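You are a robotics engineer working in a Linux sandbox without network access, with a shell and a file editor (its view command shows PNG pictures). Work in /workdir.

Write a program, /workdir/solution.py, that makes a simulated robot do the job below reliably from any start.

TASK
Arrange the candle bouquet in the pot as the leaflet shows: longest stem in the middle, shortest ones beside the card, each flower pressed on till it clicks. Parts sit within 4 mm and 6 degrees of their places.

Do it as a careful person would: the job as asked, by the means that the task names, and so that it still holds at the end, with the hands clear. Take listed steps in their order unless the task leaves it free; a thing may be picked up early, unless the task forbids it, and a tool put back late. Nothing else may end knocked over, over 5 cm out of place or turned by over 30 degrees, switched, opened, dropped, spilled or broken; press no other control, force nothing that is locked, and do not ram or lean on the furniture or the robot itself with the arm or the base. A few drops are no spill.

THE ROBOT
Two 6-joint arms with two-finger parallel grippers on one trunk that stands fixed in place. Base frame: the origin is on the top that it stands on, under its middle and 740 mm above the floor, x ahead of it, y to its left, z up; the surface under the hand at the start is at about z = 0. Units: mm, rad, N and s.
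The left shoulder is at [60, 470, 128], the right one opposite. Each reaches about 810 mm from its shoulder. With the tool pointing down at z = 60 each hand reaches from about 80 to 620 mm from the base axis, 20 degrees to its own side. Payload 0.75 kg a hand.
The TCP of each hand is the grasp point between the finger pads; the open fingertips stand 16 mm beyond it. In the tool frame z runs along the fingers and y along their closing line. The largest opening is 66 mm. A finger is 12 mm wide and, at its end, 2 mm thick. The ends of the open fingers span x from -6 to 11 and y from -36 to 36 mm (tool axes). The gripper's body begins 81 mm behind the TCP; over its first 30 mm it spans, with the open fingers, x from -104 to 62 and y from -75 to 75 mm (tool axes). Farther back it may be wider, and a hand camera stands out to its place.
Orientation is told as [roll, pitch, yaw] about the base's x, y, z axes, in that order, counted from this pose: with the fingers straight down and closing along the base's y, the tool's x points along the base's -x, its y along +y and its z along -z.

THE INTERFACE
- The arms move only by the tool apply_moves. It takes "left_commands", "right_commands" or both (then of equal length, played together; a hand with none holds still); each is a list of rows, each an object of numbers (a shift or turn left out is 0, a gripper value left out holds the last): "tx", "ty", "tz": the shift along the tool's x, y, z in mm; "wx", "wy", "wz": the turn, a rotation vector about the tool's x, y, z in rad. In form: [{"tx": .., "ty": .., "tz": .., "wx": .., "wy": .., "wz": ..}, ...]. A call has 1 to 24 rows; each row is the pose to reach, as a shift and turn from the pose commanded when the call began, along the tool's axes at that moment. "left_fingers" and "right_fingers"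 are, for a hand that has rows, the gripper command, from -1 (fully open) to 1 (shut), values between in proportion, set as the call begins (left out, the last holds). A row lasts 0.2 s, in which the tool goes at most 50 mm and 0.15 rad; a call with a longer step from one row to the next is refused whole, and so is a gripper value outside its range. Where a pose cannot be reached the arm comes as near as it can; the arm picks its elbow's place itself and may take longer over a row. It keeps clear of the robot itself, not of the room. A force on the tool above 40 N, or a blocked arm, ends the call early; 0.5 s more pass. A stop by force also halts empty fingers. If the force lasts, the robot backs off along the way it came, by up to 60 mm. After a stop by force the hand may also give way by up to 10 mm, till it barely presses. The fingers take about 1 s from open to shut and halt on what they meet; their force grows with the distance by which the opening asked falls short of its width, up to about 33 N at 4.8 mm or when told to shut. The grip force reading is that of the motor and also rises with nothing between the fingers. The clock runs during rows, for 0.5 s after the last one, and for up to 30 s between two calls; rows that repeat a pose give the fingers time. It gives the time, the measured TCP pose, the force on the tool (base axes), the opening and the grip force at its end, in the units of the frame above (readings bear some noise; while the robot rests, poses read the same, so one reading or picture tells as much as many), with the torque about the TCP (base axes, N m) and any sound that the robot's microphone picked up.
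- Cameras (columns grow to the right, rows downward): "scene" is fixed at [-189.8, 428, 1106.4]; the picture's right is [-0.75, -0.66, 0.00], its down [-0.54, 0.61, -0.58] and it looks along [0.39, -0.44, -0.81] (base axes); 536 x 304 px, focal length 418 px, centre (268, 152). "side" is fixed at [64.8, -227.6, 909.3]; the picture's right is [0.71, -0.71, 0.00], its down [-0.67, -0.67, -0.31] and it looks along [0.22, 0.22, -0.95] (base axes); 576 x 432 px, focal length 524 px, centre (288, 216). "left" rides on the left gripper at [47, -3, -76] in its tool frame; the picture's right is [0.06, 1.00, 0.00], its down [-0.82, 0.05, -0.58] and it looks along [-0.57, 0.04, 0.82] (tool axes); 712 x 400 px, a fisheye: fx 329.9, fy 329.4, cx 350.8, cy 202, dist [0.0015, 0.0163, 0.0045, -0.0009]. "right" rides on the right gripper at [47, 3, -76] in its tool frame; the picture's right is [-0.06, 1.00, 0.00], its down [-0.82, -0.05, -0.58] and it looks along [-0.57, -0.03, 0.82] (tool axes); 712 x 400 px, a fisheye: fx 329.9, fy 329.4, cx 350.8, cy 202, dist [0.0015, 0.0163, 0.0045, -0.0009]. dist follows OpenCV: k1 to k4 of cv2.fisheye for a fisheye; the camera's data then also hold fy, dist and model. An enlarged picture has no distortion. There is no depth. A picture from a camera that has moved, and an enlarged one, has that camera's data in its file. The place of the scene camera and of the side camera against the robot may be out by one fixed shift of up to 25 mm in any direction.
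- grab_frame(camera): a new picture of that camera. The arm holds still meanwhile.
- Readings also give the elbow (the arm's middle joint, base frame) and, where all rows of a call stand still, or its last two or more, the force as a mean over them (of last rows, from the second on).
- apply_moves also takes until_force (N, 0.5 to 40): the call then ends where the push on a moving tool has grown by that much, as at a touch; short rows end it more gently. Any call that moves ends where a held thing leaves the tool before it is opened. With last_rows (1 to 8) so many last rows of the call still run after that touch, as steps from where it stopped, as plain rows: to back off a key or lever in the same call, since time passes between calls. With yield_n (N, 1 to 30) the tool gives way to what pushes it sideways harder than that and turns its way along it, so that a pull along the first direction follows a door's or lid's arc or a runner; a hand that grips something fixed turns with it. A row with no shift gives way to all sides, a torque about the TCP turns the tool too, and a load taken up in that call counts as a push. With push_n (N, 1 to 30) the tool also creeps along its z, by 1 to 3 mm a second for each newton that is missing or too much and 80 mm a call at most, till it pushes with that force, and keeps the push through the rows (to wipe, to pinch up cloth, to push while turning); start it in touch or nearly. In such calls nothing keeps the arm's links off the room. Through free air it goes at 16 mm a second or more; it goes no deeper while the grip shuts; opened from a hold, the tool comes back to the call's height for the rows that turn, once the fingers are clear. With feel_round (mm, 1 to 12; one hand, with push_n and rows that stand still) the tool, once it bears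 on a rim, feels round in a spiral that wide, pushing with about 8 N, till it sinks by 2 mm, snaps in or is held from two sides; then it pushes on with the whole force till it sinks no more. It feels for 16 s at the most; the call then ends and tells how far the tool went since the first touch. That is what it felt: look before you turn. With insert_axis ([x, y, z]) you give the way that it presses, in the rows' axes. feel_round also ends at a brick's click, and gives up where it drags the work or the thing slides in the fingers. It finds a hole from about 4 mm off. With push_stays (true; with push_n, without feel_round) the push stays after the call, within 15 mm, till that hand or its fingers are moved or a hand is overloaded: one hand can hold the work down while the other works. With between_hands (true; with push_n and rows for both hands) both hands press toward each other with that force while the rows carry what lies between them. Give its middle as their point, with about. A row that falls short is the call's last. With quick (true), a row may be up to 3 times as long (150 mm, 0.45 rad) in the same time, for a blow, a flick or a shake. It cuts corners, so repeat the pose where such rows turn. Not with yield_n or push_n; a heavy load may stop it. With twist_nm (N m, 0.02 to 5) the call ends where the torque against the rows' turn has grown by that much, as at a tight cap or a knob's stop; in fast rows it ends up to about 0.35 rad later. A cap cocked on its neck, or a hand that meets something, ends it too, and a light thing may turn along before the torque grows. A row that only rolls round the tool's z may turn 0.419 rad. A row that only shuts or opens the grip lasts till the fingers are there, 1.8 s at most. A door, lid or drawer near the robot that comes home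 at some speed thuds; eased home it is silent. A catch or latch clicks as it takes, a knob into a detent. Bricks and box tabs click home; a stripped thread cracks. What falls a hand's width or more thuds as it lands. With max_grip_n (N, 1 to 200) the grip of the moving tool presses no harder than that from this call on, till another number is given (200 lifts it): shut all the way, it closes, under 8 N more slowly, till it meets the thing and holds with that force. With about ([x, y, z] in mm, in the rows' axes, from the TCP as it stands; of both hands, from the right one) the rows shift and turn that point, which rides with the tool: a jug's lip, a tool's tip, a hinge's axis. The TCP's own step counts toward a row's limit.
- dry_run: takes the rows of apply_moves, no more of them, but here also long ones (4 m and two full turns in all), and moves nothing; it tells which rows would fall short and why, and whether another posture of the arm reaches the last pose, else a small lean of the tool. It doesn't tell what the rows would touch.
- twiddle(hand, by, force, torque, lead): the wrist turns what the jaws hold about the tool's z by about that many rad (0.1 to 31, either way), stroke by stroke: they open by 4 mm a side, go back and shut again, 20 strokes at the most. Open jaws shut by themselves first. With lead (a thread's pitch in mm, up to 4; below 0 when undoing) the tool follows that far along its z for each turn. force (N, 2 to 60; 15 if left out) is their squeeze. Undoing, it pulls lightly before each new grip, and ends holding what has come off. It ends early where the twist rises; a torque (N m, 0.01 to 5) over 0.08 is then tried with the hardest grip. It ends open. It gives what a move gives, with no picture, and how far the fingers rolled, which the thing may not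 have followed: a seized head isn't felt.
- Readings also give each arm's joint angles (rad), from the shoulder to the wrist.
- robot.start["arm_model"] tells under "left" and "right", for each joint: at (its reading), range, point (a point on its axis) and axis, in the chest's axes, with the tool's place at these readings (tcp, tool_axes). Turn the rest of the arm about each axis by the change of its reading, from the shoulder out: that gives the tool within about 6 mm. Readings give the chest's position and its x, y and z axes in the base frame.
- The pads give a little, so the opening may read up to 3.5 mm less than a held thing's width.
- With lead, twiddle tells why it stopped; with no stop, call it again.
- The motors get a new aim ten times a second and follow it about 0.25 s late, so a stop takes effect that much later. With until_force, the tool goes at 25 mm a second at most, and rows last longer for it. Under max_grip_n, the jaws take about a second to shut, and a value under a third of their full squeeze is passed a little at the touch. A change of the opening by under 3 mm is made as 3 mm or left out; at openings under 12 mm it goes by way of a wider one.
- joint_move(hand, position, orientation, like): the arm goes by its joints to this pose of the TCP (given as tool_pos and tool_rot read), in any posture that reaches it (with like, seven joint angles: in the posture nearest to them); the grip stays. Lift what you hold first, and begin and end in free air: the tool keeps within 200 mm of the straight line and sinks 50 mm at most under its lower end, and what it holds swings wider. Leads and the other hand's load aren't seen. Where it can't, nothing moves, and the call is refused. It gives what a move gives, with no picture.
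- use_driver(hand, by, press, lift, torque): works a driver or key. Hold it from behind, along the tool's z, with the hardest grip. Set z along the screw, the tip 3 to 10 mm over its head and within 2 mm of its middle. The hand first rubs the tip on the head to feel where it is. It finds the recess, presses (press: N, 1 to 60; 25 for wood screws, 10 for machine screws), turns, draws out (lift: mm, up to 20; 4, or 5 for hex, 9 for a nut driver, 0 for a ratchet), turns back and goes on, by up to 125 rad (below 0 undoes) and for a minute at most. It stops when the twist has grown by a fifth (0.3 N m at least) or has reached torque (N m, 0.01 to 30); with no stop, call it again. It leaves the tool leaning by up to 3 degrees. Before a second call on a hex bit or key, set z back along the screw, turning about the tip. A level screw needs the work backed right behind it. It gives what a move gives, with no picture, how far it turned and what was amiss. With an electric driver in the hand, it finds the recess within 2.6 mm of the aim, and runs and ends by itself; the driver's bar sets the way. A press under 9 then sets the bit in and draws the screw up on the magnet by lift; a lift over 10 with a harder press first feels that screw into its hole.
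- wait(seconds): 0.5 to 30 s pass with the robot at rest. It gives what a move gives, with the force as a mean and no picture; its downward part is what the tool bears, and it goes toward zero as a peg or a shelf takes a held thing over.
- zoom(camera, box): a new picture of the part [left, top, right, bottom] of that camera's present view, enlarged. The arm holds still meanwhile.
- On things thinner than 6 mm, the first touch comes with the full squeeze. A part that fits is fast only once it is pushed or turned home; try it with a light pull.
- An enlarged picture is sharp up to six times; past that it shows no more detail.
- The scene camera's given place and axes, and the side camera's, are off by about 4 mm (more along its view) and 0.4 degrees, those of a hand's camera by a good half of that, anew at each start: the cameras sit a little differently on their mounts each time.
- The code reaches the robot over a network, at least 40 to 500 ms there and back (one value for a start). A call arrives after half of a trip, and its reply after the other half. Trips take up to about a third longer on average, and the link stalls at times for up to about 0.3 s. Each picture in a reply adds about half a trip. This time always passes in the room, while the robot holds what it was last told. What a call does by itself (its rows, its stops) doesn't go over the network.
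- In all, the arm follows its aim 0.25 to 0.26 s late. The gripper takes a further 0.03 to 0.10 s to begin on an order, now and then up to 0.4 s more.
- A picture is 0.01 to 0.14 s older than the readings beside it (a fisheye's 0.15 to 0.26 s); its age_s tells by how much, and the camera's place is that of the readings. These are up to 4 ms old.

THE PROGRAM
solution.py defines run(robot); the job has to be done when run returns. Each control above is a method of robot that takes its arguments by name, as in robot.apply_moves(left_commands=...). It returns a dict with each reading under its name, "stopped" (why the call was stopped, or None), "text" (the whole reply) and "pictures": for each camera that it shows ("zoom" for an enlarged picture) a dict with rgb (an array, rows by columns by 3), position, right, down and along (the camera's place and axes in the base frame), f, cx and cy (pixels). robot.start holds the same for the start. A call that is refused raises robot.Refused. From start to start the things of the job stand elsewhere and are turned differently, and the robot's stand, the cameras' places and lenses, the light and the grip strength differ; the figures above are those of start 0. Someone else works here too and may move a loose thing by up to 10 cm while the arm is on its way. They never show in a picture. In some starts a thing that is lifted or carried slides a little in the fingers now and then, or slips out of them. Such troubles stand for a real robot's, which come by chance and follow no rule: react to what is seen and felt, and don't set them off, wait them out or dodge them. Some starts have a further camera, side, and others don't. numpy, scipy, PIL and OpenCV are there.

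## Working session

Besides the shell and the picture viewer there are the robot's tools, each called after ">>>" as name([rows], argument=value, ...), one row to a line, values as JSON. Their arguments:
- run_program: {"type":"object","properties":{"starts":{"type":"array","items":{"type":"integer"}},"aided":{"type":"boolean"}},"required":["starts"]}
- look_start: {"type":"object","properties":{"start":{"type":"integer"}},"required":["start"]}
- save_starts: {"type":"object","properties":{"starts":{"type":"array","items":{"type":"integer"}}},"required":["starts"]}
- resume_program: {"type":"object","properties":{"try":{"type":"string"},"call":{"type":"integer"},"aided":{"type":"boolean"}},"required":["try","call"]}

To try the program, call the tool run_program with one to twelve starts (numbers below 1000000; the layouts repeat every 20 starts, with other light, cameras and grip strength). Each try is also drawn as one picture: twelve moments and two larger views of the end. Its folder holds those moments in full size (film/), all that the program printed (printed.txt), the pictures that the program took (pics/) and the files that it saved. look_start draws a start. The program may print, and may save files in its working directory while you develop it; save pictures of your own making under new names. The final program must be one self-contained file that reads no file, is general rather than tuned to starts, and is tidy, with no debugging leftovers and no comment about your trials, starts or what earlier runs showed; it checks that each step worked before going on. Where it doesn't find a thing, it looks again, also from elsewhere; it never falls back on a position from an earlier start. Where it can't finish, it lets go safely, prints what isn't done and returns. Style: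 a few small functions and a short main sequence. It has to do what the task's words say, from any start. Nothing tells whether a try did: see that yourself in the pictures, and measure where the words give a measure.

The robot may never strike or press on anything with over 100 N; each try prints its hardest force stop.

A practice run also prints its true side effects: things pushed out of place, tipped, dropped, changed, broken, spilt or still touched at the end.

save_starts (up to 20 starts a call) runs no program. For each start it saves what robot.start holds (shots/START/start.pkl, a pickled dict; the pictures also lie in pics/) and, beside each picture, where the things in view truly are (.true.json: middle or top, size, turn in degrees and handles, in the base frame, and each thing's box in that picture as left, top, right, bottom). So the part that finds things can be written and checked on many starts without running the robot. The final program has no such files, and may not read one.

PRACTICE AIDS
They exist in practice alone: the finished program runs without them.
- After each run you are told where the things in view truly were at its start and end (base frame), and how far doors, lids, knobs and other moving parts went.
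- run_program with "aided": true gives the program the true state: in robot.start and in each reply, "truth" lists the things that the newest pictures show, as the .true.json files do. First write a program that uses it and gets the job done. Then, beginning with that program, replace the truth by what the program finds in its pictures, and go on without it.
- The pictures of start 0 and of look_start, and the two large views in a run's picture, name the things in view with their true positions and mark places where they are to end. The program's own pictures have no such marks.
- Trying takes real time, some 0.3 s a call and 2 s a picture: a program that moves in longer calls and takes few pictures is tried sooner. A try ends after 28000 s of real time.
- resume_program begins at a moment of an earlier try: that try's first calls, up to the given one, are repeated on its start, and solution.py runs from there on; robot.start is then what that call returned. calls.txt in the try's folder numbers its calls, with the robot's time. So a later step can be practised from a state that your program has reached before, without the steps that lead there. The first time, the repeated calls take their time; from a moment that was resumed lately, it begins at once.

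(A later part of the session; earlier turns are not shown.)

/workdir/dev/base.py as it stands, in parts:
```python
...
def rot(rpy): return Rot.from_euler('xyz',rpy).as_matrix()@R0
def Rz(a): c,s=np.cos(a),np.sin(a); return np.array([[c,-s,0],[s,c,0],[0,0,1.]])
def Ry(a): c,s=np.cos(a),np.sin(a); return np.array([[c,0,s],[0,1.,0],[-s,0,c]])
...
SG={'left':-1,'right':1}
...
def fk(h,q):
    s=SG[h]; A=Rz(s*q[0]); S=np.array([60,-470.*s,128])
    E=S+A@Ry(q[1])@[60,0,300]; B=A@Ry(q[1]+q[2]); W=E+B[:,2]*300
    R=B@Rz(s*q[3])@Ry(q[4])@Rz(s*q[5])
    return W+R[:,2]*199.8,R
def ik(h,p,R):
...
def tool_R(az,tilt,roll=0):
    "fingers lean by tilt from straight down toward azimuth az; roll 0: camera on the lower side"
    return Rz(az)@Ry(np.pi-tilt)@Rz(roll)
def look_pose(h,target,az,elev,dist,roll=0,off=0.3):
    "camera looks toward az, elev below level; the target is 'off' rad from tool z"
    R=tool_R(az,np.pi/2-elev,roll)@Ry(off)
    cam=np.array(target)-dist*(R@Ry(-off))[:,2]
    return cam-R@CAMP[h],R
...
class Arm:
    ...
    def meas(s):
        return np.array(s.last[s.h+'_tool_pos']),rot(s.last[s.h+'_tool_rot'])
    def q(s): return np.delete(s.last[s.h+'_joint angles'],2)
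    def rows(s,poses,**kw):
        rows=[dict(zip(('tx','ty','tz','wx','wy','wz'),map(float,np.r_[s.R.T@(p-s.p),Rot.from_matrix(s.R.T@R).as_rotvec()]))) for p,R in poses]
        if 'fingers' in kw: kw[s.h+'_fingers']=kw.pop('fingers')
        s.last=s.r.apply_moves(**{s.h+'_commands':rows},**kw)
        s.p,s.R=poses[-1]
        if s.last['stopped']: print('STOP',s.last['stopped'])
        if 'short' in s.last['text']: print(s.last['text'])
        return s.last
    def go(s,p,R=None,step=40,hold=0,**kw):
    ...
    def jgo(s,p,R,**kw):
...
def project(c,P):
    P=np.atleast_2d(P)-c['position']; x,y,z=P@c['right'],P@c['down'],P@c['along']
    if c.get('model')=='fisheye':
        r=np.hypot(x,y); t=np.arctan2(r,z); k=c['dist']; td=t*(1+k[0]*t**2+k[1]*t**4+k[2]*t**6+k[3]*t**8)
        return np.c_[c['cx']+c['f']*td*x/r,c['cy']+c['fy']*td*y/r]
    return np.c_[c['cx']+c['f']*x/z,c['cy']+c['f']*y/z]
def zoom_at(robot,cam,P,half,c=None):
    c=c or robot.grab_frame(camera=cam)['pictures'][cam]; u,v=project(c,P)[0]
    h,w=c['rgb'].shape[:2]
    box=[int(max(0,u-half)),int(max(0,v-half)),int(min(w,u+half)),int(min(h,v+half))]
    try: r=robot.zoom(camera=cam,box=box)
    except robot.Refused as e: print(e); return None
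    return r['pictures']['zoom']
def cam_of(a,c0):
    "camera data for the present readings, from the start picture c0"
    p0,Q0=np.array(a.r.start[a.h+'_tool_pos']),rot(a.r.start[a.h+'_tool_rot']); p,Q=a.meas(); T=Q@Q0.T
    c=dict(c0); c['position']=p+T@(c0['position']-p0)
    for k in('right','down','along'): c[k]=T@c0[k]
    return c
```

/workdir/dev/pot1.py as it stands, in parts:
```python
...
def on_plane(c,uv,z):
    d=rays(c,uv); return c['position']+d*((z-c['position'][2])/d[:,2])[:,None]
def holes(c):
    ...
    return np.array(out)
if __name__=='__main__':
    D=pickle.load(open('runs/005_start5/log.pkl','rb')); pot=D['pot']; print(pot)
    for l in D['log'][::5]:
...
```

View /tmp/m.png

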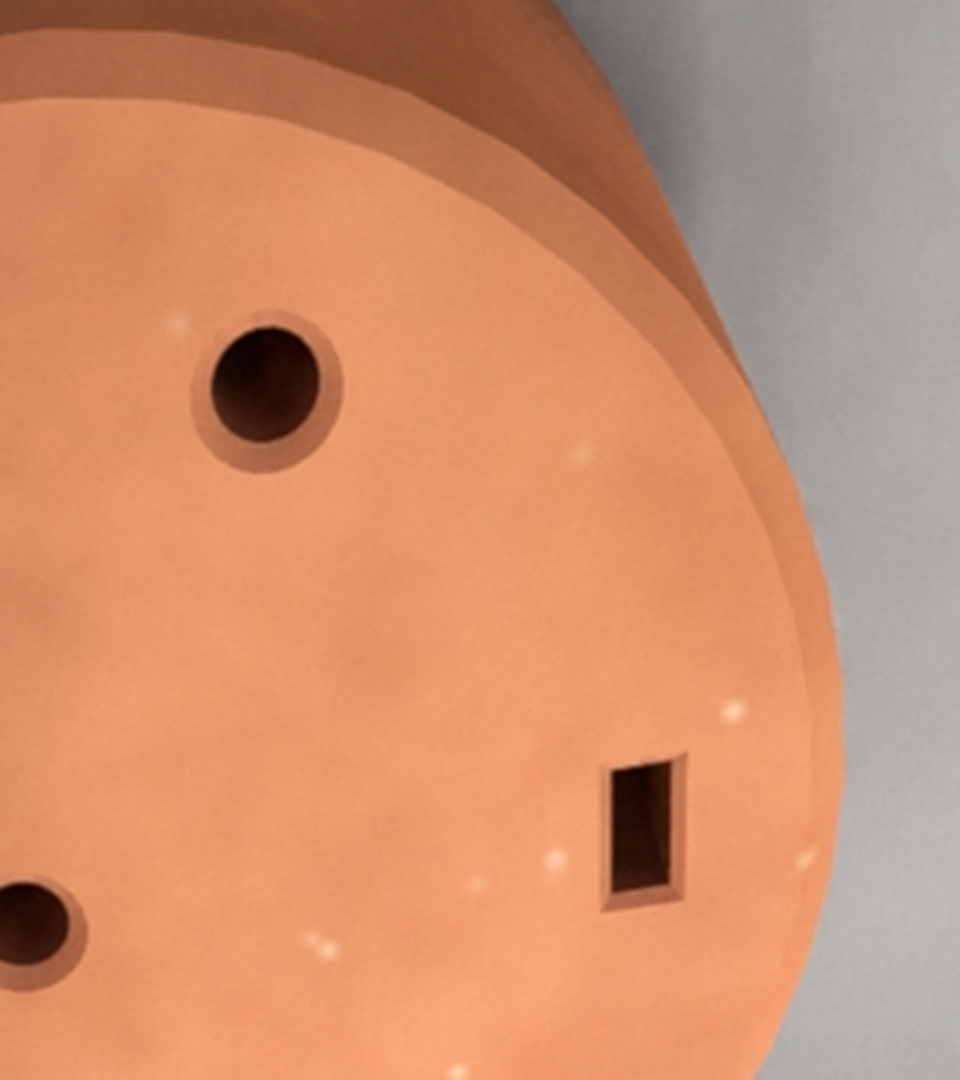

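```bash
cd /workdir; cat > dev/pot2.py <<'E'
exec(open('/workdir/dev/pot1.py').read().split("if __name__")[0])
from scipy.optimize import least_squares
import itertools
def pose_add(T,x): return T[0]+x[:3],Rot.from_rotvec(x[3:6]/100).as_matrix()@T[1]
G0=dict(c=3,a1=37.,b1=-20,a2=32.,b2=30.,s=-45.,r=3.8,d=1.5,sw=5.3,st=2.3,sd=1.,rim=3.,Rb=62.,zb=75.)
def centres(G): return np.array([[0,G['c']],[-G['a1'],G['b1']],[G['a1'],G['b1']],[-G['a2'],G['b2']],[G['a2'],G['b2']],[0,G['s']]])
def model(G,eye):
    "points, tangents, kind, visible"
    P=[];T=[];K=[];V=[]
    a=np.linspace(0,2*np.pi,24,endpoint=False); u=np.c_[np.cos(a),np.sin(a),0*a]; t=np.c_[-np.sin(a),np.cos(a),0*a]
    for c in centres(G)[:5]:
        p=np.r_[c,-G['d']]+G['r']*u; e=eye-p; P.append(p);T.append(t);K+=[0]*24;V.append(e[:,2]-(e*u).sum(1)>0.15*np.linalg.norm(e,axis=1))
    for nx,ny in((1,0),(-1,0),(0,1),(0,-1)):
        k=np.linspace(-.6,.6,7 if ny else 3); p=np.c_[G['sw']*(nx+k*abs(ny)),G['s']+G['st']*(ny+k*abs(nx)),0*k-G['sd']]; e=eye-p
        P.append(p);T.append(np.tile([-ny,nx,0],(len(k),1)));K+=[0]*len(k);V.append(e[:,2]-e@[nx,ny,0]>0.15*np.linalg.norm(e,axis=1))
    a=np.linspace(0,2*np.pi,120,endpoint=False); u=np.c_[np.cos(a),np.sin(a),0*a]; t=np.c_[-np.sin(a),np.cos(a),0*a]
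    p=62*u-[0,0,G['rim']]; e=eye-p; e/=np.linalg.norm(e,axis=1)[:,None]; f=(e*u).sum(1)
    P.append(p);T.append(t);K+=[1]*120;V.append((f<-0.05)&(f+e[:,2]>0.05))
    p=(62-G['rim'])*u; P.append(p);T.append(t);K+=[1]*120;V.append((f+e[:,2]<-0.05))
    p=G['Rb']*u-[0,0,G['zb']]; P.append(p);T.append(t);K+=[2]*120;V.append(f>0.2)
    az=np.arctan2(eye[1],eye[0]); h=np.arccos(min(1,62/np.hypot(*eye[:2])))
    for s in(-1,1):
        z=np.linspace(8,65,15); P.append(np.c_[0*z+62*np.cos(az+s*h),0*z+62*np.sin(az+s*h),-z]);T.append(np.tile([0,0,-s*-1.],(15,1)));K+=[3]*15;V.append(np.full(15,h>0.3))
    return np.vstack(P),np.vstack(T),np.array(K),np.concatenate(V)
def chans(c):
    im=cv2.GaussianBlur(c['rgb'].astype(np.float32),(0,0),0.8); r,g,b=im.transpose(2,0,1)
    return -r/120,(r-g)/70
def edges(F,uv,n,reach):
    s=np.arange(-reach-1,reach+1.01,0.5); X=uv[:,None]+s[None,:,None]*n[:,None]
    v=cv2.remap(F,X[...,0].astype(np.float32),X[...,1].astype(np.float32),cv2.INTER_LINEAR,borderMode=cv2.BORDER_REPLICATE)
    g=(v[:,:-2]-v[:,2:]); i=np.clip(g.argmax(1),1,g.shape[1]-2); k=np.arange(len(g)); a,b,c=g[k,i-1],g[k,i],g[k,i+1]
    return s[i+1]+0.5*np.clip(0.5*(a-c)/np.minimum(a-2*b+c,-1e-9),-1,1),b
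def measure(c,F,T,G,reach):
    eye=T[1].T@(c['position']-T[0]); P,Tn,K,V=model(G,eye)
    uv=project(c,P@T[1].T+T[0]); t=project(c,(P+0.1*Tn)@T[1].T+T[0])-uv; n=np.c_[-t[:,1],t[:,0]]/np.linalg.norm(t,axis=1)[:,None]
    V&=(uv>3).all(1)&(uv<708).all(1); off=np.zeros(len(P)); w=off.copy()
    for k,f in((K==0,F[0]),(K>0,F[1])):
        off[k],w[k]=edges(f,uv[k],n[k],reach)
    V&=w>0.04
    return uv+n*off[:,None],n,V,K
def resid(c,T,G,M):
    eye=T[1].T@(c['position']-T[0]); P=model(G,eye)[0]
    return ((project(c,P@T[1].T+T[0])-M[0])*M[1]).sum(1)[M[2]]
def init(c,G):
    H=holes(c)
    if len(H)!=6: return None
    W=on_plane(c,H,75)[:,:2]; C=centres(G); best=None
    for yaw in np.radians(np.arange(0,360,4)):
        X=(C-C.mean(0))@Rz(yaw)[:2,:2].T+W.mean(0); d=np.linalg.norm(X[:,None]-W,axis=2); e=d.min(1).sum()
        if best is None or e<best[0]: best=e,yaw,d.argmin(1)
    T=np.r_[W.mean(0),75],Rz(best[1]); C3=np.c_[C,[-1.5]*6]
    f=lambda x:(project(c,C3@pose_add(T,x)[1].T+pose_add(T,x)[0])-H[best[2]]).ravel()
    return pose_add(T,least_squares(f,np.zeros(6)).x)
def refine(c,F,T,G,reaches=(8,4,2)):
    for reach in reaches:
        M=measure(c,F,T,G,reach); T=pose_add(T,least_squares(lambda x:resid(c,pose_add(T,x),G,M),np.zeros(6),loss='cauchy',f_scale=reach/5).x)
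    return T,M
if __name__=='__main__':
    D=pickle.load(open('runs/005_start5/log.pkl','rb')); G=dict(G0); S=[]
    for l in D['log'][::3]:
        T=init(l['z'],G)
        if T: S.append([l['z'],chans(l['z']),T,None])
    keys=list(G)
    for it,reach in enumerate((20,12,8,4,3,2)):
        for s in S: s[3]=measure(s[0],s[1],s[2],G,reach)
        def f(x):
            g={k:G[k]+v for k,v in zip(keys,x)}
            return np.concatenate([resid(s[0],pose_add(s[2],x[len(keys)+6*i:]),g,s[3]) for i,s in enumerate(S)])
        from scipy.sparse import lil_matrix
        n=[s[3][2].sum() for s in S]; J=lil_matrix((sum(n),len(keys)+6*len(S))); J[:,:len(keys)]=1
        for i in range(len(S)): J[sum(n[:i]):sum(n[:i+1]),len(keys)+6*i:len(keys)+6*i+6]=1
        r=least_squares(f,np.zeros(J.shape[1]),loss='cauchy',f_scale=reach/5,jac_sparsity=J,max_nfev=25,x_scale='jac'); x=r.x
        G={k:G[k]+v for k,v in zip(keys,x)}
        for i,s in enumerate(S): s[2]=pose_add(s[2],x[len(keys)+6*i:])
        K=np.concatenate([s[3][3][s[3][2]] for s in S])
        print({k:round(float(v),2) for k,v in G.items()},[(np.median(r.fun[K==k]).round(2),np.median(np.abs(r.fun[K==k])).round(2),(K==k).sum()) for k in range(4)])
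    ims=[]
    for s in S[::5]:
        im=s[0]['rgb'][:,:,::-1].copy(); T=s[2]; P,_,_,V=model(G,T[1].T@(s[0]['position']-T[0]))
        for u in project(s[0],P[V]@T[1].T+T[0]): cv2.circle(im,(int(round(u[0])),int(round(u[1]))),1,(0,255,0),-1)
        ims.append(im)
    cv2.imwrite('/tmp/m.png',np.hstack(ims[:3]))
E
time python3 dev/pot2.py | sed 's/np.float64//g;s/np.int64//g'
```

```text
{'c': 3.0, 'a1': 37.0, 'b1': -20.0, 'a2': 32.0, 'b2': 30.0, 's': -45.0, 'r': 3.8, 'd': 1.5, 'sw': 5.3, 'st': 2.3, 'sd': 1.0, 'rim': 7.28, 'Rb': 60.97, 'zb': 71.89} [((0.61), (0.94), (2284)), ((0.1), (2.48), (1204)), ((7.3), (7.3), (280)), ((8.19), (8.19), (540))]
{'c': 3.0, 'a1': 37.0, 'b1': -20.0, 'a2': 32.0, 'b2': 30.0, 's': -45.0, 'r': 3.8, 'd': 1.5, 'sw': 5.3, 'st': 2.3, 'sd': 1.0, 'rim': 7.28, 'Rb': 60.32, 'zb': 70.14} [((0.61), (0.94), (2284)), ((0.37), (2.49), (1190)), ((2.37), (2.37), (306)), ((8.19), (8.19), (540))]
{'c': 3.15, 'a1': 36.54, 'b1': -19.99, 'a2': 32.67, 'b2': 30.18, 's': -45.01, 'r': 3.6, 'd': 1.83, 'sw': 5.09, 'st': 2.23, 'sd': 1.37, 'rim': 7.12, 'Rb': 60.3, 'zb': 70.41} [((0.0), (0.33), (2284)), ((0.49), (1.17), (1178)), ((0.09), (0.26), (316)), ((6.62), (6.62), (454))]
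{'c': 3.2, 'a1': 36.62, 'b1': -19.99, 'a2': 32.76, 'b2': 30.28, 's': -45.07, 'r': 3.63, 'd': 2.0, 'sw': 5.11, 'st': 2.23, 'sd': 1.51, 'rim': 6.89, 'Rb': 60.25, 'zb': 70.43} [((0.01), (0.23), (2292)), ((0.6), (0.97), (1112)), ((-0.04), (0.25), (319)), ((4.45), (4.45), (212))]
{'c': 3.25, 'a1': 36.67, 'b1': -19.97, 'a2': 32.81, 'b2': 30.36, 's': -45.08, 'r': 3.64, 'd': 2.13, 'sw': 5.12, 'st': 2.24, 'sd': 1.68, 'rim': 6.71, 'Rb': 60.19, 'zb': 70.51} [((0.0), (0.18), (2287)), ((0.57), (0.9), (1075)), ((-0.02), (0.24), (321)), ((3.45), (3.45), (57))]
{'c': 3.29, 'a1': 36.7, 'b1': -19.94, 'a2': 32.83, 'b2': 30.42, 's': -45.07, 'r': 3.65, 'd': 2.2, 'sw': 5.13, 'st': 2.23, 'sd': 1.77, 'rim': 6.61, 'Rb': 60.15, 'zb': 70.61} [((0.01), (0.14), (2283)), ((0.48), (0.77), (1011)), ((-0.01), (0.24), (326)), ((2.27), (2.27), (15))]
real	0m25.409s
user	0m25.451s
sys	0m0.134s
```

View /tmp/m.png

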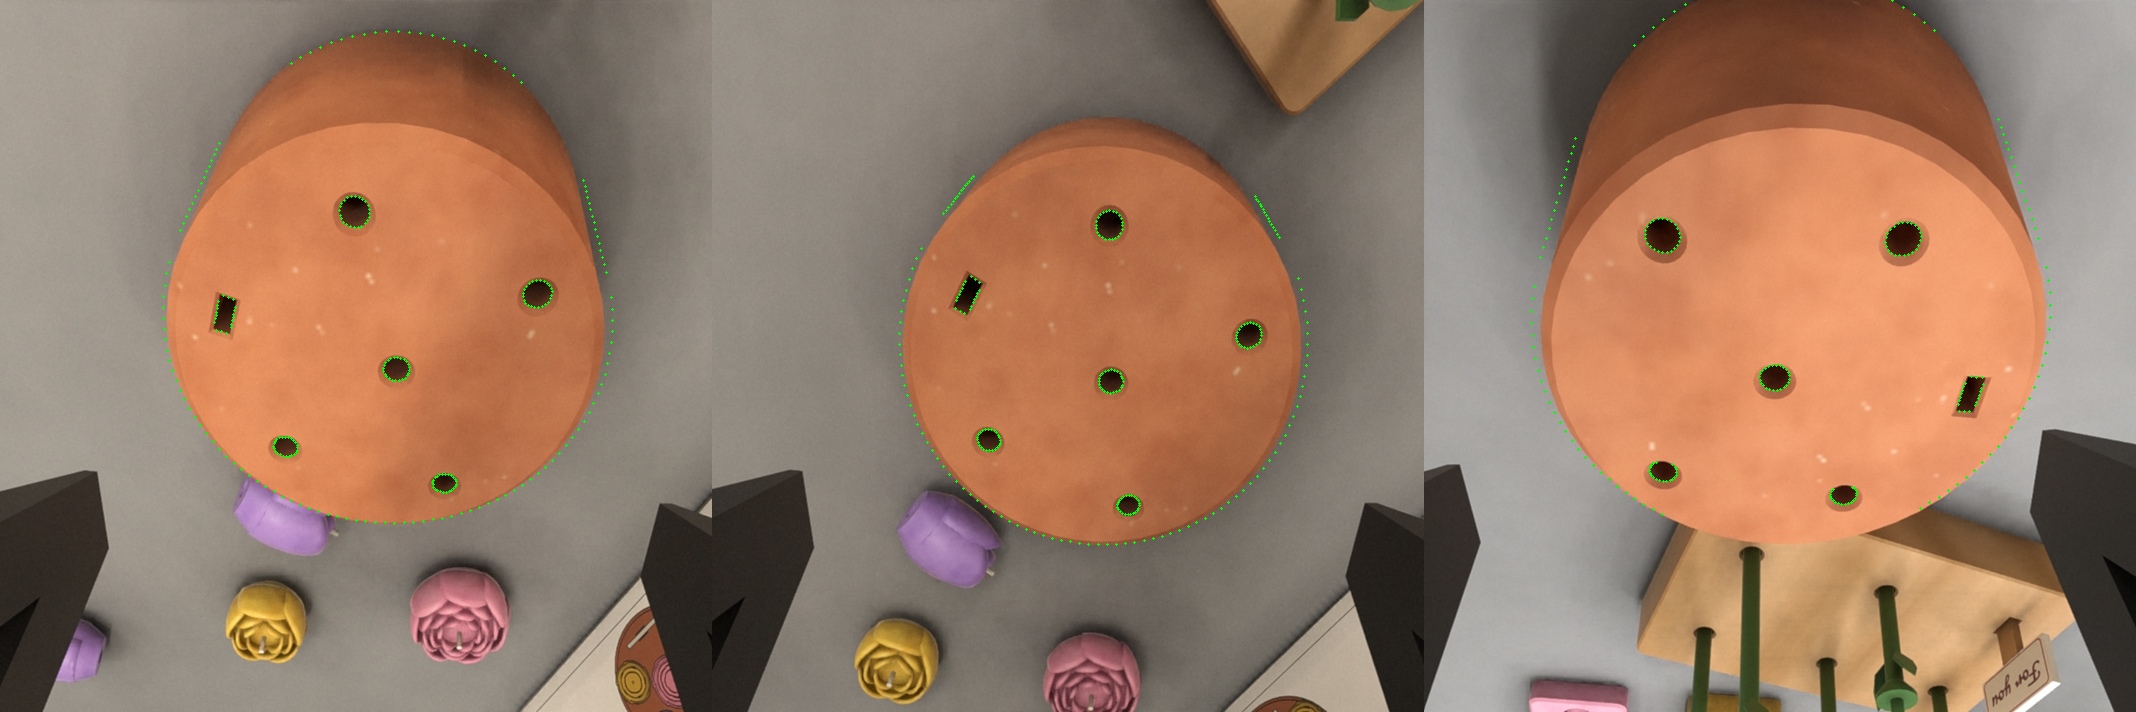

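```bash
cd /workdir; python3 - <<'E'
s=open('dev/pot2.py').read()
a=s.index("        from scipy.sparse"); b=s.index("        G={k:G[k]+v")
s=s[:a]+"""        x=gn(f,len(keys)+6*len(S),reach/5,3); r=type('o',(),{'fun':f(x)})
"""+s[b:]
s=s.replace("def refine(","""def gn(f,n,scale,its=4):
    x=np.zeros(n)
    for _ in range(its):
        r=f(x); J=np.stack([(f(x+e*1e-3)-r)/1e-3 for e in np.eye(n)],1); w=1/(1+(r/scale)**2)
        x=x-np.linalg.solve(J.T@(J*w[:,None])+1e-4*np.eye(n),J.T@(w*r))
    return x
def refine(""").replace("least_squares(lambda x:resid(c,pose_add(T,x),G,M),np.zeros(6),loss='cauchy',f_scale=reach/5).x","gn(lambda x:resid(c,pose_add(T,x),G,M),6,reach/5)")
s=s.replace("c=3,a1=37.,b1=-20,a2=32.,b2=30.,s=-45.","c=3.5,a1=38.,b1=-20.5,a2=34.,b2=31.,s=-46.5")
open('dev/pot2.py','w').write(s)
E
time python3 dev/pot2.py | sed 's/np.float64//g;s/np.int64//g'
```

```text
{'c': 4.02, 'a1': 38.02, 'b1': -19.99, 'a2': 34.02, 'b2': 32.03, 's': -46.02, 'r': 3.77, 'd': 1.9, 'sw': 5.31, 'st': 2.31, 'sd': 1.39, 'rim': 3.41, 'Rb': 61.85, 'zb': 72.73} [((0.0), (0.09), (2282)), ((0.01), (0.13), (1194)), ((-0.0), (0.14), (327)), ((-0.01), (0.14), (540))]
{'c': 4.01, 'a1': 38.02, 'b1': -20.0, 'a2': 34.03, 'b2': 32.03, 's': -46.03, 'r': 3.78, 'd': 1.85, 'sw': 5.32, 'st': 2.31, 'sd': 1.34, 'rim': 3.34, 'Rb': 61.88, 'zb': 72.63} [((0.01), (0.08), (2282)), ((0.0), (0.12), (1189)), ((0.03), (0.15), (339)), ((-0.0), (0.14), (540))]
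{'c': 4.01, 'a1': 38.03, 'b1': -19.99, 'a2': 34.03, 'b2': 32.04, 's': -46.02, 'r': 3.78, 'd': 1.82, 'sw': 5.31, 'st': 2.31, 'sd': 1.3, 'rim': 3.31, 'Rb': 61.88, 'zb': 72.59} [((0.0), (0.08), (2282)), ((0.01), (0.12), (1189)), ((0.02), (0.16), (339)), ((-0.01), (0.13), (540))]
{'c': 4.01, 'a1': 38.03, 'b1': -19.99, 'a2': 34.02, 'b2': 32.04, 's': -46.02, 'r': 3.78, 'd': 1.84, 'sw': 5.32, 'st': 2.31, 'sd': 1.32, 'rim': 3.33, 'Rb': 61.87, 'zb': 72.63} [((0.01), (0.08), (2282)), ((0.01), (0.12), (1189)), ((0.01), (0.15), (339)), ((-0.0), (0.13), (540))]
{'c': 4.01, 'a1': 38.03, 'b1': -20.0, 'a2': 34.03, 'b2': 32.03, 's': -46.03, 'r': 3.78, 'd': 1.84, 'sw': 5.32, 'st': 2.31, 'sd': 1.33, 'rim': 3.34, 'Rb': 61.86, 'zb': 72.67} [((0.0), (0.08), (2282)), ((0.01), (0.13), (1189)), ((0.0), (0.17), (339)), ((-0.01), (0.13), (540))]
{'c': 4.01, 'a1': 38.03, 'b1': -20.0, 'a2': 34.02, 'b2': 32.03, 's': -46.03, 'r': 3.78, 'd': 1.83, 'sw': 5.32, 'st': 2.31, 'sd': 1.32, 'rim': 3.33, 'Rb': 61.87, 'zb': 72.62} [((0.0), (0.08), (2282)), ((0.01), (0.12), (1189)), ((0.01), (0.14), (339)), ((-0.0), (0.14), (540))]
real	0m20.083s
user	0m22.027s
sys	0m0.128s
```

```bash
cd /workdir; cat > dev/kin1.py <<'E'
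exec(open('/workdir/dev/pot2.py').read().split("if __name__")[0])
G=dict(c=4,a1=38.,b1=-20,a2=34.,b2=32.,s=-46.,r=3.78,d=1.83,sw=5.3,st=2.3,sd=1.3,rim=3.3,Rb=61.87,zb=72.6)
import sys
for run in sys.argv[1:]:
    D=pickle.load(open(run+'/log.pkl','rb')); pot=D['pot']; out=[]
    Tp=np.r_[pot['centre'][:2],75],Rz(np.radians(pot['yaw']))
    for l in D['log']:
        c=l['z']; T=init(c,G)
        if T is None: continue
        T,M=refine(c,chans(c),T,G,(8,4,2,2)); r=resid(c,T,G,M)
        A=Tp[1]@T[1].T; cp=A@(c['position']-T[0])+Tp[0]; cR=A@np.c_[c['right'],c['down'],c['along']]
        tp=A@(l['meas'][0]-T[0])+Tp[0]
        out.append(dict(h=l['h'],q=l['q'],meas=l['meas'],cmd=l['cmd'],F=l['F'],T=l['T'],cp=cp,cR=cR,np_=c['position'],nR=np.c_[c['right'],c['down'],c['along']]))
        w=np.degrees(Rot.from_matrix(A).as_rotvec())
        if len(out)%3==0: print(l['h'],np.median(abs(r)).round(2),'tcp err',(tp-l['meas'][0]).round(1),'rot',w.round(2),'in tool',(l['meas'][1].T@w).round(2),l['q'].round(2))
    pickle.dump(out,open(run+'/poses.pkl','wb'))
E
python3 dev/kin1.py runs/005_start3 runs/005_start5
```

```text
Traceback (most recent call last):
  File "/workdir/dev/kin1.py", line 1, in <module>
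    exec(open('/workdir/dev/pot2.py').read().split("if __name__")[0])
    ~~~~^^^^^^^^^^^^^^^^^^^^^^^^^^^^^^^^^^^^^^^^^^^^^^^^^^^^^^^^^^^^^
  File "<string>", line 1
    exec(open('/workdir/dev/pot1.py').read().split("
                                                   ^
SyntaxError: unterminated string literal (detected at line 1)
```

```bash
cd /workdir; sed -i '1s/.*/from pot1 import */' dev/pot2.py; sed -i '1s/.*/from pot2 import */' dev/kin1.py; python3 dev/kin1.py runs/005_start3 runs/005_start5
```

```text
left 0.15 tcp err [ 1.7  5.6 -0.2] rot [-0.04  1.7  -0.19] in tool [ 1.47  0.87 -0.08] [ 1.03  0.39  0.92 -0.    1.64  0.01]
left 0.15 tcp err [ 1.7  5.5 -2.3] rot [ 0.09  2.12 -0.12] in tool [1.1  1.81 0.21] [ 1.26  0.61  0.63 -0.31  1.83  0.61]
left 0.16 tcp err [ 2.6  6.1 -1.5] rot [0.06 1.6  0.43] in tool [ 1.01  0.66 -1.14] [ 0.93  0.03  1.75  0.19  0.83 -0.35]
left 0.17 tcp err [ 2.3  7.  -1.8] rot [0.43 1.52 0.5 ] in tool [ 0.3   1.51 -0.6 ] [ 1.16  0.33  1.2  -0.19  1.36  0.61]
left 0.18 tcp err [3.6 6.2 1.1] rot [ 0.04  1.19 -0.19] in tool [ 1.16 -0.32 -0.04] [ 0.89  0.64  0.67  0.17  1.71 -0.95]
left 0.15 tcp err [3.7 5.7 1.4] rot [-0.14  1.61 -0.23] in tool [ 1.43 -0.78 -0.06] [ 0.88  0.75  0.43  0.18  1.87 -1.05]
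left 0.19 tcp err [ 1.6  6.9 -2.1] rot [0.28 1.85 0.37] in tool [ 0.62  1.69 -0.63] [ 1.18  0.27  1.38 -0.24  1.18  0.63]
left 0.19 tcp err [ 1.4  6.7 -2.3] rot [0.38 1.7  0.4 ] in tool [-0.08  1.74 -0.4 ] [ 1.23  0.42  1.13 -0.31  1.39  0.99]
right 0.13 tcp err [-5.1 10.7  5.8] rot [ 0.24 -4.38  2.92] in tool [ 3.06  2.79 -3.27] [ 1.1   0.29  1.31 -0.24  1.26 -1.48]
right 0.1 tcp err [-1.9  6.9 -1.9] rot [-0.36 -4.93  1.7 ] in tool [ 4.    2.02 -2.69] [ 0.8   0.46  0.93  0.21  1.65 -1.09]
right 0.11 tcp err [-3.3 14.9  6.5] rot [ 0.67 -4.33  4.39] in tool [-1.71 -4.46 -3.95] [ 1.33  0.27  1.25 -0.38  1.48  1.18]
right 0.11 tcp err [-4.3 10.1  3.3] rot [-0.47 -5.54  2.97] in tool [ 3.25 -2.23 -4.92] [ 0.94  0.02  1.72  0.07  0.95 -0.17]
right 0.11 tcp err [-2.5  4.6 -5.6] rot [-2.66 -4.99  1.98] in tool [ 2.75  3.1  -4.33] [ 0.52  0.06  1.67  0.6   1.2  -1.29]
right 0.11 tcp err [-1.6  9.2  0.9] rot [ 0.19 -4.87  2.26] in tool [ 3.49 -2.48 -3.24] [ 0.95  0.14  1.32  0.04  1.44 -0.13]
right 0.09 tcp err [-2.5  7.5 -1.6] rot [-0.13 -5.03  1.32] in tool [ 4.58  0.37 -2.43] [ 0.81  0.3   1.05  0.16  1.63 -0.78]
right 0.1 tcp err [-3.8 11.8  2.5] rot [ 0.63 -5.87  1.42] in tool [-0.21 -5.91 -1.4 ] [ 1.05  0.7   0.44 -0.03  1.98  0.95]
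right 0.1 tcp err [-2.2  9.3 -0.4] rot [ 0.51 -5.21  2.26] in tool [ 4.09 -2.81 -2.8 ] [ 0.97  0.37  1.    0.02  1.64 -0.13]
left 0.11 tcp err [-6.7 -2.   0.2] rot [-2.48  1.34  2.12] in tool [ 2.51  0.77 -2.35] [ 1.03  0.55  0.67 -0.08  1.87  0.78]
left 0.11 tcp err [-0.2  0.2  7.1] rot [-2.45  1.58  3.44] in tool [ 2.4   0.28 -3.8 ] [ 0.61 -0.17  2.07  0.87  0.74  0.97]
left 0.12 tcp err [-7.3 -0.4 -1. ] rot [-2.93  2.13  3.13] in tool [ 1.7   0.34 -4.46] [ 1.12  0.05  1.7  -0.32  0.99  0.69]
left 0.11 tcp err [-8.  -1.4 -1. ] rot [-2.8   1.93  2.92] in tool [ 2.3   0.85 -3.75] [ 1.13  0.32  1.28 -0.29  1.37  0.7 ]
left 0.1 tcp err [-4.6  0.9  1. ] rot [-2.39  0.82  2.58] in tool [ 1.8  -1.73 -2.6 ] [ 0.91  0.64  0.48  0.01  2.   -0.18]
left 0.11 tcp err [-3.9 -0.  -2.6] rot [-3.12  1.67  2.05] in tool [ 0.99 -2.47 -3.1 ] [ 1.24  0.42  1.04 -0.51  1.61 -0.82]
left 0.12 tcp err [-9.2 -0.9 -3.8] rot [-2.63  2.44  2.82] in tool [ 1.24  1.84 -3.98] [ 1.27  0.16  1.58 -0.51  1.17  1.19]
left 0.09 tcp err [-4.2  1.1  0.6] rot [-2.25  0.91  2.75] in tool [ 1.49 -1.77 -2.84] [ 0.89  0.54  0.72  0.02  1.83 -0.31]
right 0.1 tcp err [4.  5.8 4.2] rot [-0.13 -1.99  1.94] in tool [-0.25 -1.91 -2.  ] [ 1.3   0.41  1.08 -0.39  1.44  1.05]
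right 0.1 tcp err [-0.   6.  -1.3] rot [-1.15 -2.03  0.01] in tool [ 1.65  1.52 -0.65] [ 0.8   0.58  0.86  0.3   1.49 -0.95]
right 0.11 tcp err [0.9 6.  0.7] rot [-0.42 -2.31  0.28] in tool [ 2.17 -0.63 -0.72] [ 0.97  0.56  0.7   0.02  1.68 -0.15]
right 0.12 tcp err [0.1 7.6 4.4] rot [ 0.55 -2.53  1.35] in tool [-0.11 -2.57 -1.37] [ 1.23  0.37  1.19 -0.34  1.31  0.87]
right 0.11 tcp err [-0.8  6.1  1.1] rot [-0.49 -1.88  1.54] in tool [ 0.94  0.09 -2.3 ] [ 0.87  0.17  1.54  0.2   0.96 -0.74]
right 0.09 tcp err [-3.5  5.5 -1.2] rot [-2.12 -1.7  -0.55] in tool [0.72 2.67 0.05] [ 0.69  0.56  0.88  0.45  1.52 -1.33]
right 0.1 tcp err [2.  6.6 4.8] rot [-0.08 -2.24  1.44] in tool [ 0.46 -2.01 -1.68] [ 1.17  0.44  1.06 -0.25  1.39  0.74]
right 0.09 tcp err [4.5 7.8 3.8] rot [-1.14 -1.66  2.39] in tool [ 0.59  0.21 -3.06] [ 0.96  0.14  1.57  0.07  0.93 -0.14]
right 0.12 tcp err [ 0.1  5.4 -2.4] rot [-1.51 -1.84  0.25] in tool [ 1.23  1.83 -0.93] [ 0.68  0.4   1.07  0.42  1.44 -1.09]
```

```bash
cd /workdir; cat > dev/kin2.py <<'E'
from pot2 import *
import sys
np.set_printoptions(suppress=True,linewidth=200,precision=2)
def frames(h,q):
    s=SG[h]; A=Rz(s*q[0]); S=np.array([60,-470.*s,128])
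    E=S+A@Ry(q[1])@[60,0,300]; B=A@Ry(q[1]+q[2]); W=E+B[:,2]*300
    C=B@Rz(s*q[3]); R=C@Ry(q[4])@Rz(s*q[5])
    ax=np.array([[0,0,s],A[:,1],A[:,1],s*B[:,2],C[:,1],s*R[:,2]]); pt=np.array([S,S,E,W,W,W])
    return ax,pt,W+R[:,2]*199.8,R
def torques(h,q):
    ax,pt,p,R=frames(h,q)
    ms=[(0.8,pt[1]*.3+pt[2]*.7,1),(0.8,pt[2]*.45+pt[3]*.55,2),(0.9,p-R[:,2]*105-R[:,0]*8,5)]
    return np.array([sum(m*np.cross(c-pt[j],[0,0,-9.81])@ax[j]/1000 for m,c,k in ms if k>=j) for j in range(6)])
def design(o,use):
    "columns: effect on camera position (mm) and rotation (rad*250) of each parameter"
    ax,pt,p,R=frames(o['h'],o['q']); c=o['np_']; cols=[]; names=[]
    tw=lambda a,x:np.r_[np.cross(a,c-x),a*250]*np.pi/180
    tq=torques(o['h'],o['q']); J=[tw(ax[j],pt[j]) for j in range(6)]
    def add(n,v): names.append(n); cols.append(v)
    for j in range(6): add(f'o{j}',J[j])
    if 'cam' in use:
        for k in range(3): add(f'ct{k}',np.r_[R[:,k],0,0,0])
        for k in range(2): add(f'cr{k}',tw(R[:,k],c))
    if 'pot' in use:
        for k in range(3): add(f'bt{k}',np.eye(6)[k])
    if 'base' in use:
        for k in range(2): add(f'br{k}',tw(np.eye(3)[k],pt[0]))
    if 'grav' in use:
        for j in (1,2,3,4): add(f'g{j}',J[j]*tq[j])
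    if 'gain' in use:
        for j in range(6): add(f'k{j}',J[j]*(o['q'][j]-[1,.3,1.2,0,1.4,0][j]))
    if 'sign' in use:
        for j in (3,5): add(f's{j}',J[j]*np.tanh(tq[j]/0.02))
    if 'fric' in use:
        qc=ik(o['h'],*o['cmd']); 
        for j in range(6): add(f'f{j}',J[j]*np.degrees(qc[j]-o['q'][j]))
    if 'move' in use:
        for j in range(6): add(f'm{j}',J[j]*np.sign(o['q'][j]-o['qp'][j]))
    return np.array(cols).T,names
def obs(o): return np.r_[o['cp']-o['np_'],Rot.from_matrix(o['cR']@o['nR'].T).as_rotvec()*250]
def apply(o,d): 
    o=dict(o); return o
if __name__=='__main__':
  for run in sys.argv[1:]:
    O=pickle.load(open(run+'/poses.pkl','rb'))
    for i,o in enumerate(O): o['qp']=O[i-1]['q']
    for h in SG:
        Q=[o for o in O if o['h']==h]
        for use in (['cam'],['cam','pot'],['cam','pot','base'],['cam','pot','grav'],['cam','pot','gain'],['cam','pot','grav','sign'],['cam','pot','grav','fric'],['cam','pot','grav','move'],['cam','pot','grav','gain','base','move','sign']):
            A=np.vstack([design(o,use)[0] for o in Q]); names=design(Q[0],use)[1]; y=np.concatenate([obs(o) for o in Q])
            x=np.linalg.solve(A.T@A+1e-2*np.eye(A.shape[1]),A.T@y); r=(y-A@x).reshape(-1,6)
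            print(run[-6:],h,len(Q),use,'mm',r[:,:3].std(0),'deg',np.degrees(r[:,3:].std(0)/250))
            if len(use)>4 or use==['cam','pot','grav']: print('     ',' '.join(f'{n}={v:.2f}' for n,v in zip(names,x)))
E
python3 dev/kin2.py runs/005_start3 runs/005_start5
```

```text
start3 left 25 ['cam'] mm [0.95 0.97 1.4 ] deg [0.26 0.19 0.24]
start3 left 25 ['cam', 'pot'] mm [0.56 0.8  1.32] deg [0.23 0.2  0.21]
start3 left 25 ['cam', 'pot', 'base'] mm [0.53 0.81 1.06] deg [0.23 0.18 0.22]
start3 left 25 ['cam', 'pot', 'grav'] mm [0.56 0.82 1.32] deg [0.22 0.18 0.19]
      o0=-0.27 o1=-0.05 o2=-0.06 o3=1.41 o4=0.60 o5=-0.07 ct0=0.52 ct1=0.21 ct2=0.33 cr0=0.02 cr1=-0.08 bt0=5.89 bt1=4.33 bt2=2.47 g1=0.01 g2=0.08 g3=0.63 g4=0.48
start3 left 25 ['cam', 'pot', 'gain'] mm [0.58 0.83 1.31] deg [0.22 0.18 0.18]
start3 left 25 ['cam', 'pot', 'grav', 'sign'] mm [0.57 0.81 1.32] deg [0.22 0.18 0.19]
start3 left 25 ['cam', 'pot', 'grav', 'fric'] mm [0.46 0.83 1.11] deg [0.19 0.16 0.16]
start3 left 25 ['cam', 'pot', 'grav', 'move'] mm [0.51 0.8  1.17] deg [0.21 0.16 0.15]
start3 left 25 ['cam', 'pot', 'grav', 'gain', 'base', 'move', 'sign'] mm [0.51 0.8  0.96] deg [0.2  0.15 0.15]
      o0=-0.31 o1=0.88 o2=-1.35 o3=1.74 o4=1.11 o5=-0.09 ct0=1.27 ct1=0.33 ct2=-4.61 cr0=0.13 cr1=-0.07 bt0=7.38 bt1=4.19 bt2=-3.48 br0=1.01 br1=0.18 g1=-0.22 g2=0.25 g3=-0.10 g4=-0.34 k0=-0.19 k1=0.73 k2=-0.30 k3=0.18 k4=-0.36 k5=-0.15 s3=-0.02 s5=0.27 m0=-0.05 m1=0.00 m2=-0.05 m3=-0.17 m4=-0.08 m5=-0.21
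start3 right 26 ['cam'] mm [1.08 1.1  1.07] deg [0.29 0.35 0.41]
start3 right 26 ['cam', 'pot'] mm [0.93 0.65 0.77] deg [0.25 0.33 0.39]
start3 right 26 ['cam', 'pot', 'base'] mm [0.95 0.68 0.79] deg [0.24 0.3  0.4 ]
start3 right 26 ['cam', 'pot', 'grav'] mm [0.92 0.66 0.73] deg [0.22 0.24 0.4 ]
      o0=1.18 o1=0.86 o2=0.01 o3=-3.99 o4=-2.99 o5=-1.85 ct0=-0.31 ct1=1.11 ct2=5.90 cr0=-0.15 cr1=-0.51 bt0=-11.36 bt1=0.72 bt2=7.24 g1=-0.06 g2=-0.05 g3=1.27 g4=1.04
start3 right 26 ['cam', 'pot', 'gain'] mm [0.9  0.57 0.65] deg [0.19 0.24 0.32]
start3 right 26 ['cam', 'pot', 'grav', 'sign'] mm [0.91 0.63 0.72] deg [0.19 0.23 0.33]
start3 right 26 ['cam', 'pot', 'grav', 'fric'] mm [0.98 0.64 0.63] deg [0.18 0.15 0.35]
start3 right 26 ['cam', 'pot', 'grav', 'move'] mm [0.8  0.6  0.67] deg [0.18 0.2  0.27]
start3 right 26 ['cam', 'pot', 'grav', 'gain', 'base', 'move', 'sign'] mm [0.79 0.56 0.59] deg [0.16 0.19 0.23]
      o0=1.16 o1=-0.68 o2=-2.84 o3=-4.04 o4=-2.21 o5=-1.90 ct0=0.61 ct1=1.09 ct2=0.51 cr0=-0.07 cr1=-0.47 bt0=-9.90 bt1=3.54 bt2=-1.16 br0=-0.60 br1=0.46 g1=0.01 g2=0.59 g3=1.85 g4=-0.20 k0=0.02 k1=-0.91 k2=-1.04 k3=1.03 k4=-0.97 k5=-0.20 s3=-0.13 s5=-0.35 m0=-0.08 m1=-0.01 m2=-0.04 m3=-0.19 m4=-0.05 m5=-0.32
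start5 left 25 ['cam'] mm [0.65 1.52 1.36] deg [0.24 0.29 0.19]
start5 left 25 ['cam', 'pot'] mm [0.34 0.44 0.61] deg [0.19 0.15 0.22]
start5 left 25 ['cam', 'pot', 'base'] mm [0.36 0.44 0.6 ] deg [0.19 0.12 0.22]
start5 left 25 ['cam', 'pot', 'grav'] mm [0.33 0.46 0.58] deg [0.17 0.13 0.21]
      o0=-1.20 o1=0.24 o2=-0.56 o3=2.27 o4=-1.16 o5=2.04 ct0=2.43 ct1=0.43 ct2=0.27 cr0=-0.01 cr1=0.16 bt0=-9.42 bt1=0.30 bt2=0.14 g1=-0.01 g2=0.02 g3=0.63 g4=0.50
start5 left 25 ['cam', 'pot', 'gain'] mm [0.35 0.47 0.56] deg [0.16 0.12 0.18]
start5 left 25 ['cam', 'pot', 'grav', 'sign'] mm [0.33 0.45 0.58] deg [0.17 0.12 0.2 ]
start5 left 25 ['cam', 'pot', 'grav', 'fric'] mm [0.34 0.45 0.48] deg [0.15 0.11 0.16]
start5 left 25 ['cam', 'pot', 'grav', 'move'] mm [0.34 0.49 0.51] deg [0.15 0.13 0.15]
start5 left 25 ['cam', 'pot', 'grav', 'gain', 'base', 'move', 'sign'] mm [0.36 0.46 0.46] deg [0.15 0.13 0.14]
      o0=-1.20 o1=-1.50 o2=1.76 o3=2.25 o4=-0.98 o5=2.03 ct0=2.80 ct1=0.44 ct2=-1.92 cr0=-0.02 cr1=0.19 bt0=-8.77 bt1=-0.95 bt2=-3.09 br0=0.20 br1=0.24 g1=0.16 g2=-0.54 g3=-0.30 g4=0.16 k0=0.01 k1=-1.31 k2=-0.21 k3=-0.28 k4=-0.41 k5=-0.09 s3=0.03 s5=0.08 m0=-0.03 m1=0.00 m2=-0.05 m3=-0.09 m4=-0.04 m5=-0.13
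start5 right 26 ['cam'] mm [1.94 1.25 2.32] deg [0.4 0.3 0.6]
start5 right 26 ['cam', 'pot'] mm [1.93 1.19 2.35] deg [0.41 0.29 0.6 ]
start5 right 26 ['cam', 'pot', 'base'] mm [1.93 1.22 2.38] deg [0.39 0.25 0.61]
start5 right 26 ['cam', 'pot', 'grav'] mm [1.86 1.07 2.1 ] deg [0.37 0.21 0.61]
      o0=1.03 o1=1.40 o2=-6.81 o3=-2.44 o4=-0.95 o5=0.26 ct0=-3.61 ct1=-0.05 ct2=6.57 cr0=-0.27 cr1=-0.28 bt0=-3.94 bt1=-4.12 bt2=10.78 g1=-0.06 g2=1.51 g3=1.40 g4=-0.66
start5 right 26 ['cam', 'pot', 'gain'] mm [1.82 1.06 2.17] deg [0.33 0.22 0.45]
start5 right 26 ['cam', 'pot', 'grav', 'sign'] mm [1.86 1.11 2.07] deg [0.29 0.21 0.52]
start5 right 26 ['cam', 'pot', 'grav', 'fric'] mm [1.9  1.05 1.82] deg [0.31 0.19 0.44]
start5 right 26 ['cam', 'pot', 'grav', 'move'] mm [1.66 0.95 1.76] deg [0.27 0.21 0.42]
start5 right 26 ['cam', 'pot', 'grav', 'gain', 'base', 'move', 'sign'] mm [1.67 0.86 1.28] deg [0.24 0.17 0.38]
      o0=0.92 o1=-12.76 o2=2.24 o3=-2.31 o4=-1.34 o5=0.13 ct0=-2.26 ct1=-0.26 ct2=-2.62 cr0=-0.25 cr1=-0.17 bt0=0.33 bt1=3.73 bt2=-3.38 br0=0.51 br1=-0.45 g1=1.78 g2=-0.48 g3=0.36 g4=1.53 k0=-0.74 k1=-11.18 k2=-1.63 k3=-1.09 k4=-0.85 k5=-0.34 s3=-0.05 s5=-0.05 m0=-0.12 m1=0.00 m2=-0.19 m3=-0.17 m4=-0.20 m5=-0.42
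```

```bash
cd /workdir; cat dev/base.py > solution.py; cat >> solution.py <<'E'
def run(robot):
    A={h:Arm(robot,h) for h in SG}; L,R=A['left'],A['right']; log=[]
    P=np.array([250,120,300.])
    L.jgo(P,rot([0,0,0]))
    p,Q=look_pose('right',P+[0,0,50],1.57,0.0,330,0,0.35); R.jgo(p,Q)
    for yaw,f in ((0,-1),(1.57,-1),(1.57,0.75),(0.785,0.75),(-1.57,0)):
        L.jgo(P,rot([0,0,yaw]),fingers=f); L.go(P,hold=5)
        c=cam_of(R,robot.start['pictures']['right']); R.last=L.last
        z=zoom_at(robot,'right',P+[0,0,60],135,c); z2=zoom_at(robot,'right',P+[0,0,15],55,c)
        log.append(dict(z=z,z2=z2,L=L.meas(),gap=L.last['left_finger_gap']))
        robot.grab_frame(camera='left'); robot.zoom(camera='left',box=[220,40,480,300])
    pickle.dump(log,open('log.pkl','wb'))
    L.jgo([230,330,320],rot([0,0,0]))
    # positioning
    f=open('pos.txt','w')
    def rep(t):
        p,Q=R.meas(); print(t,(R.p-P).round(1),'at',(p-P).round(1),np.degrees(Rot.from_matrix(Q@R.R.T).as_rotvec()).round(2),R.last['right_force'],file=f)
    P=np.array([330,-50,200.]); Q=tool_R(1.0,0.6); R.jgo(P+[0,0,50],Q); R.go(P,Q); rep('arrive')
    for k in range(3):
        e=np.eye(3)[k]
        for d in (1,2,3,4,6,8,7,6,5,4,2,0): R.go(P+e*d,Q); rep('step')
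    for frm in ([0,0,40],[0,0,-30],[30,0,0],[0,-30,0]):
        R.go(P+frm,Q); R.go(P,Q); rep('plain')
        q=ik('right',P,Q)
        R.rows([fk('right',q+(-1)**(i//2)*0.02*(1-i//2/8)*np.array([1,1,-1,1,1,1])) for i in range(16)]+[(P,Q)]); rep('dither')
    f.close()
E
```

```text
(no output)
```

>>> run_program(starts=[3])

```text
start 3: the program ran to its end; ended at 87 s after 83 calls; force stops 0; side effects: none; picture: runs/006_start3/film.png
truly, at the start (base frame, mm): terracotta pot middle [355.0, -20.0, 38.0], turned -87.0 degrees; long flower stem middle [288.0, 196.0, 86.0], turned -69.0 degrees; medium flower stem middle [309.0, 142.0, 67.0], turned -69.0 degrees; medium flower stem middle [233.0, 172.0, 67.0], turned -69.0 degrees; short flower stem middle [253.0, 120.0, 48.0], turned -69.0 degrees; short flower stem middle [177.0, 150.0, 48.0], turned -69.0 degrees; greeting pick middle [197.0, 98.0, 38.0], turned -69.0 degrees; pink peony candle middle [359.0, -159.0, 20.0], turned -134.0 degrees; purple tulip candle middle [227.0, -81.0, 17.0], turned 168.0 degrees; purple tulip candle middle [261.0, -229.0, 17.0], turned 69.0 degrees; yellow rose candle middle [157.0, -96.0, 19.0], turned -111.0 degrees; yellow rose candle middle [71.0, -99.0, 19.0], turned -24.0 degrees; stem block middle [243.0, 146.0, 14.0], turned -69.0 degrees; leaflet middle [602.0, -126.0, 133.0], turned -90.0 degrees; brass-footed wick middle [230.0, 325.0, 45.0], turned -90.0 degrees; yellow wax layer middle [320.0, 340.0, 8.0], turned -90.0 degrees
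truly, at the end (base frame, mm): terracotta pot middle [355.0, -20.0, 38.0], turned -87.0 degrees; long flower stem middle [288.0, 196.0, 86.0], turned -69.0 degrees; medium flower stem middle [309.0, 142.0, 67.0], turned -69.0 degrees; medium flower stem middle [233.0, 172.0, 67.0], turned -69.0 degrees; short flower stem middle [253.0, 120.0, 48.0], turned -69.0 degrees; short flower stem middle [177.0, 150.0, 48.0], turned -69.0 degrees; greeting pick middle [197.0, 98.0, 38.0], turned -69.0 degrees; pink peony candle middle [359.0, -159.0, 20.0], turned -134.0 degrees; purple tulip candle middle [227.0, -81.0, 17.0], turned 168.0 degrees; purple tulip candle middle [261.0, -229.0, 17.0], turned 69.0 degrees; yellow rose candle middle [157.0, -96.0, 19.0], turned -111.0 degrees; yellow rose candle middle [71.0, -99.0, 19.0], turned -24.0 degrees; stem block middle [243.0, 146.0, 14.0], turned -69.0 degrees; brass-footed wick middle [230.0, 325.0, 45.0], turned -90.0 degrees; brass-footed wick middle [230.0, 395.0, 45.0], turned -90.0 degrees; leaflet middle [602.0, -126.0, 133.0], turned -90.0 degrees
```

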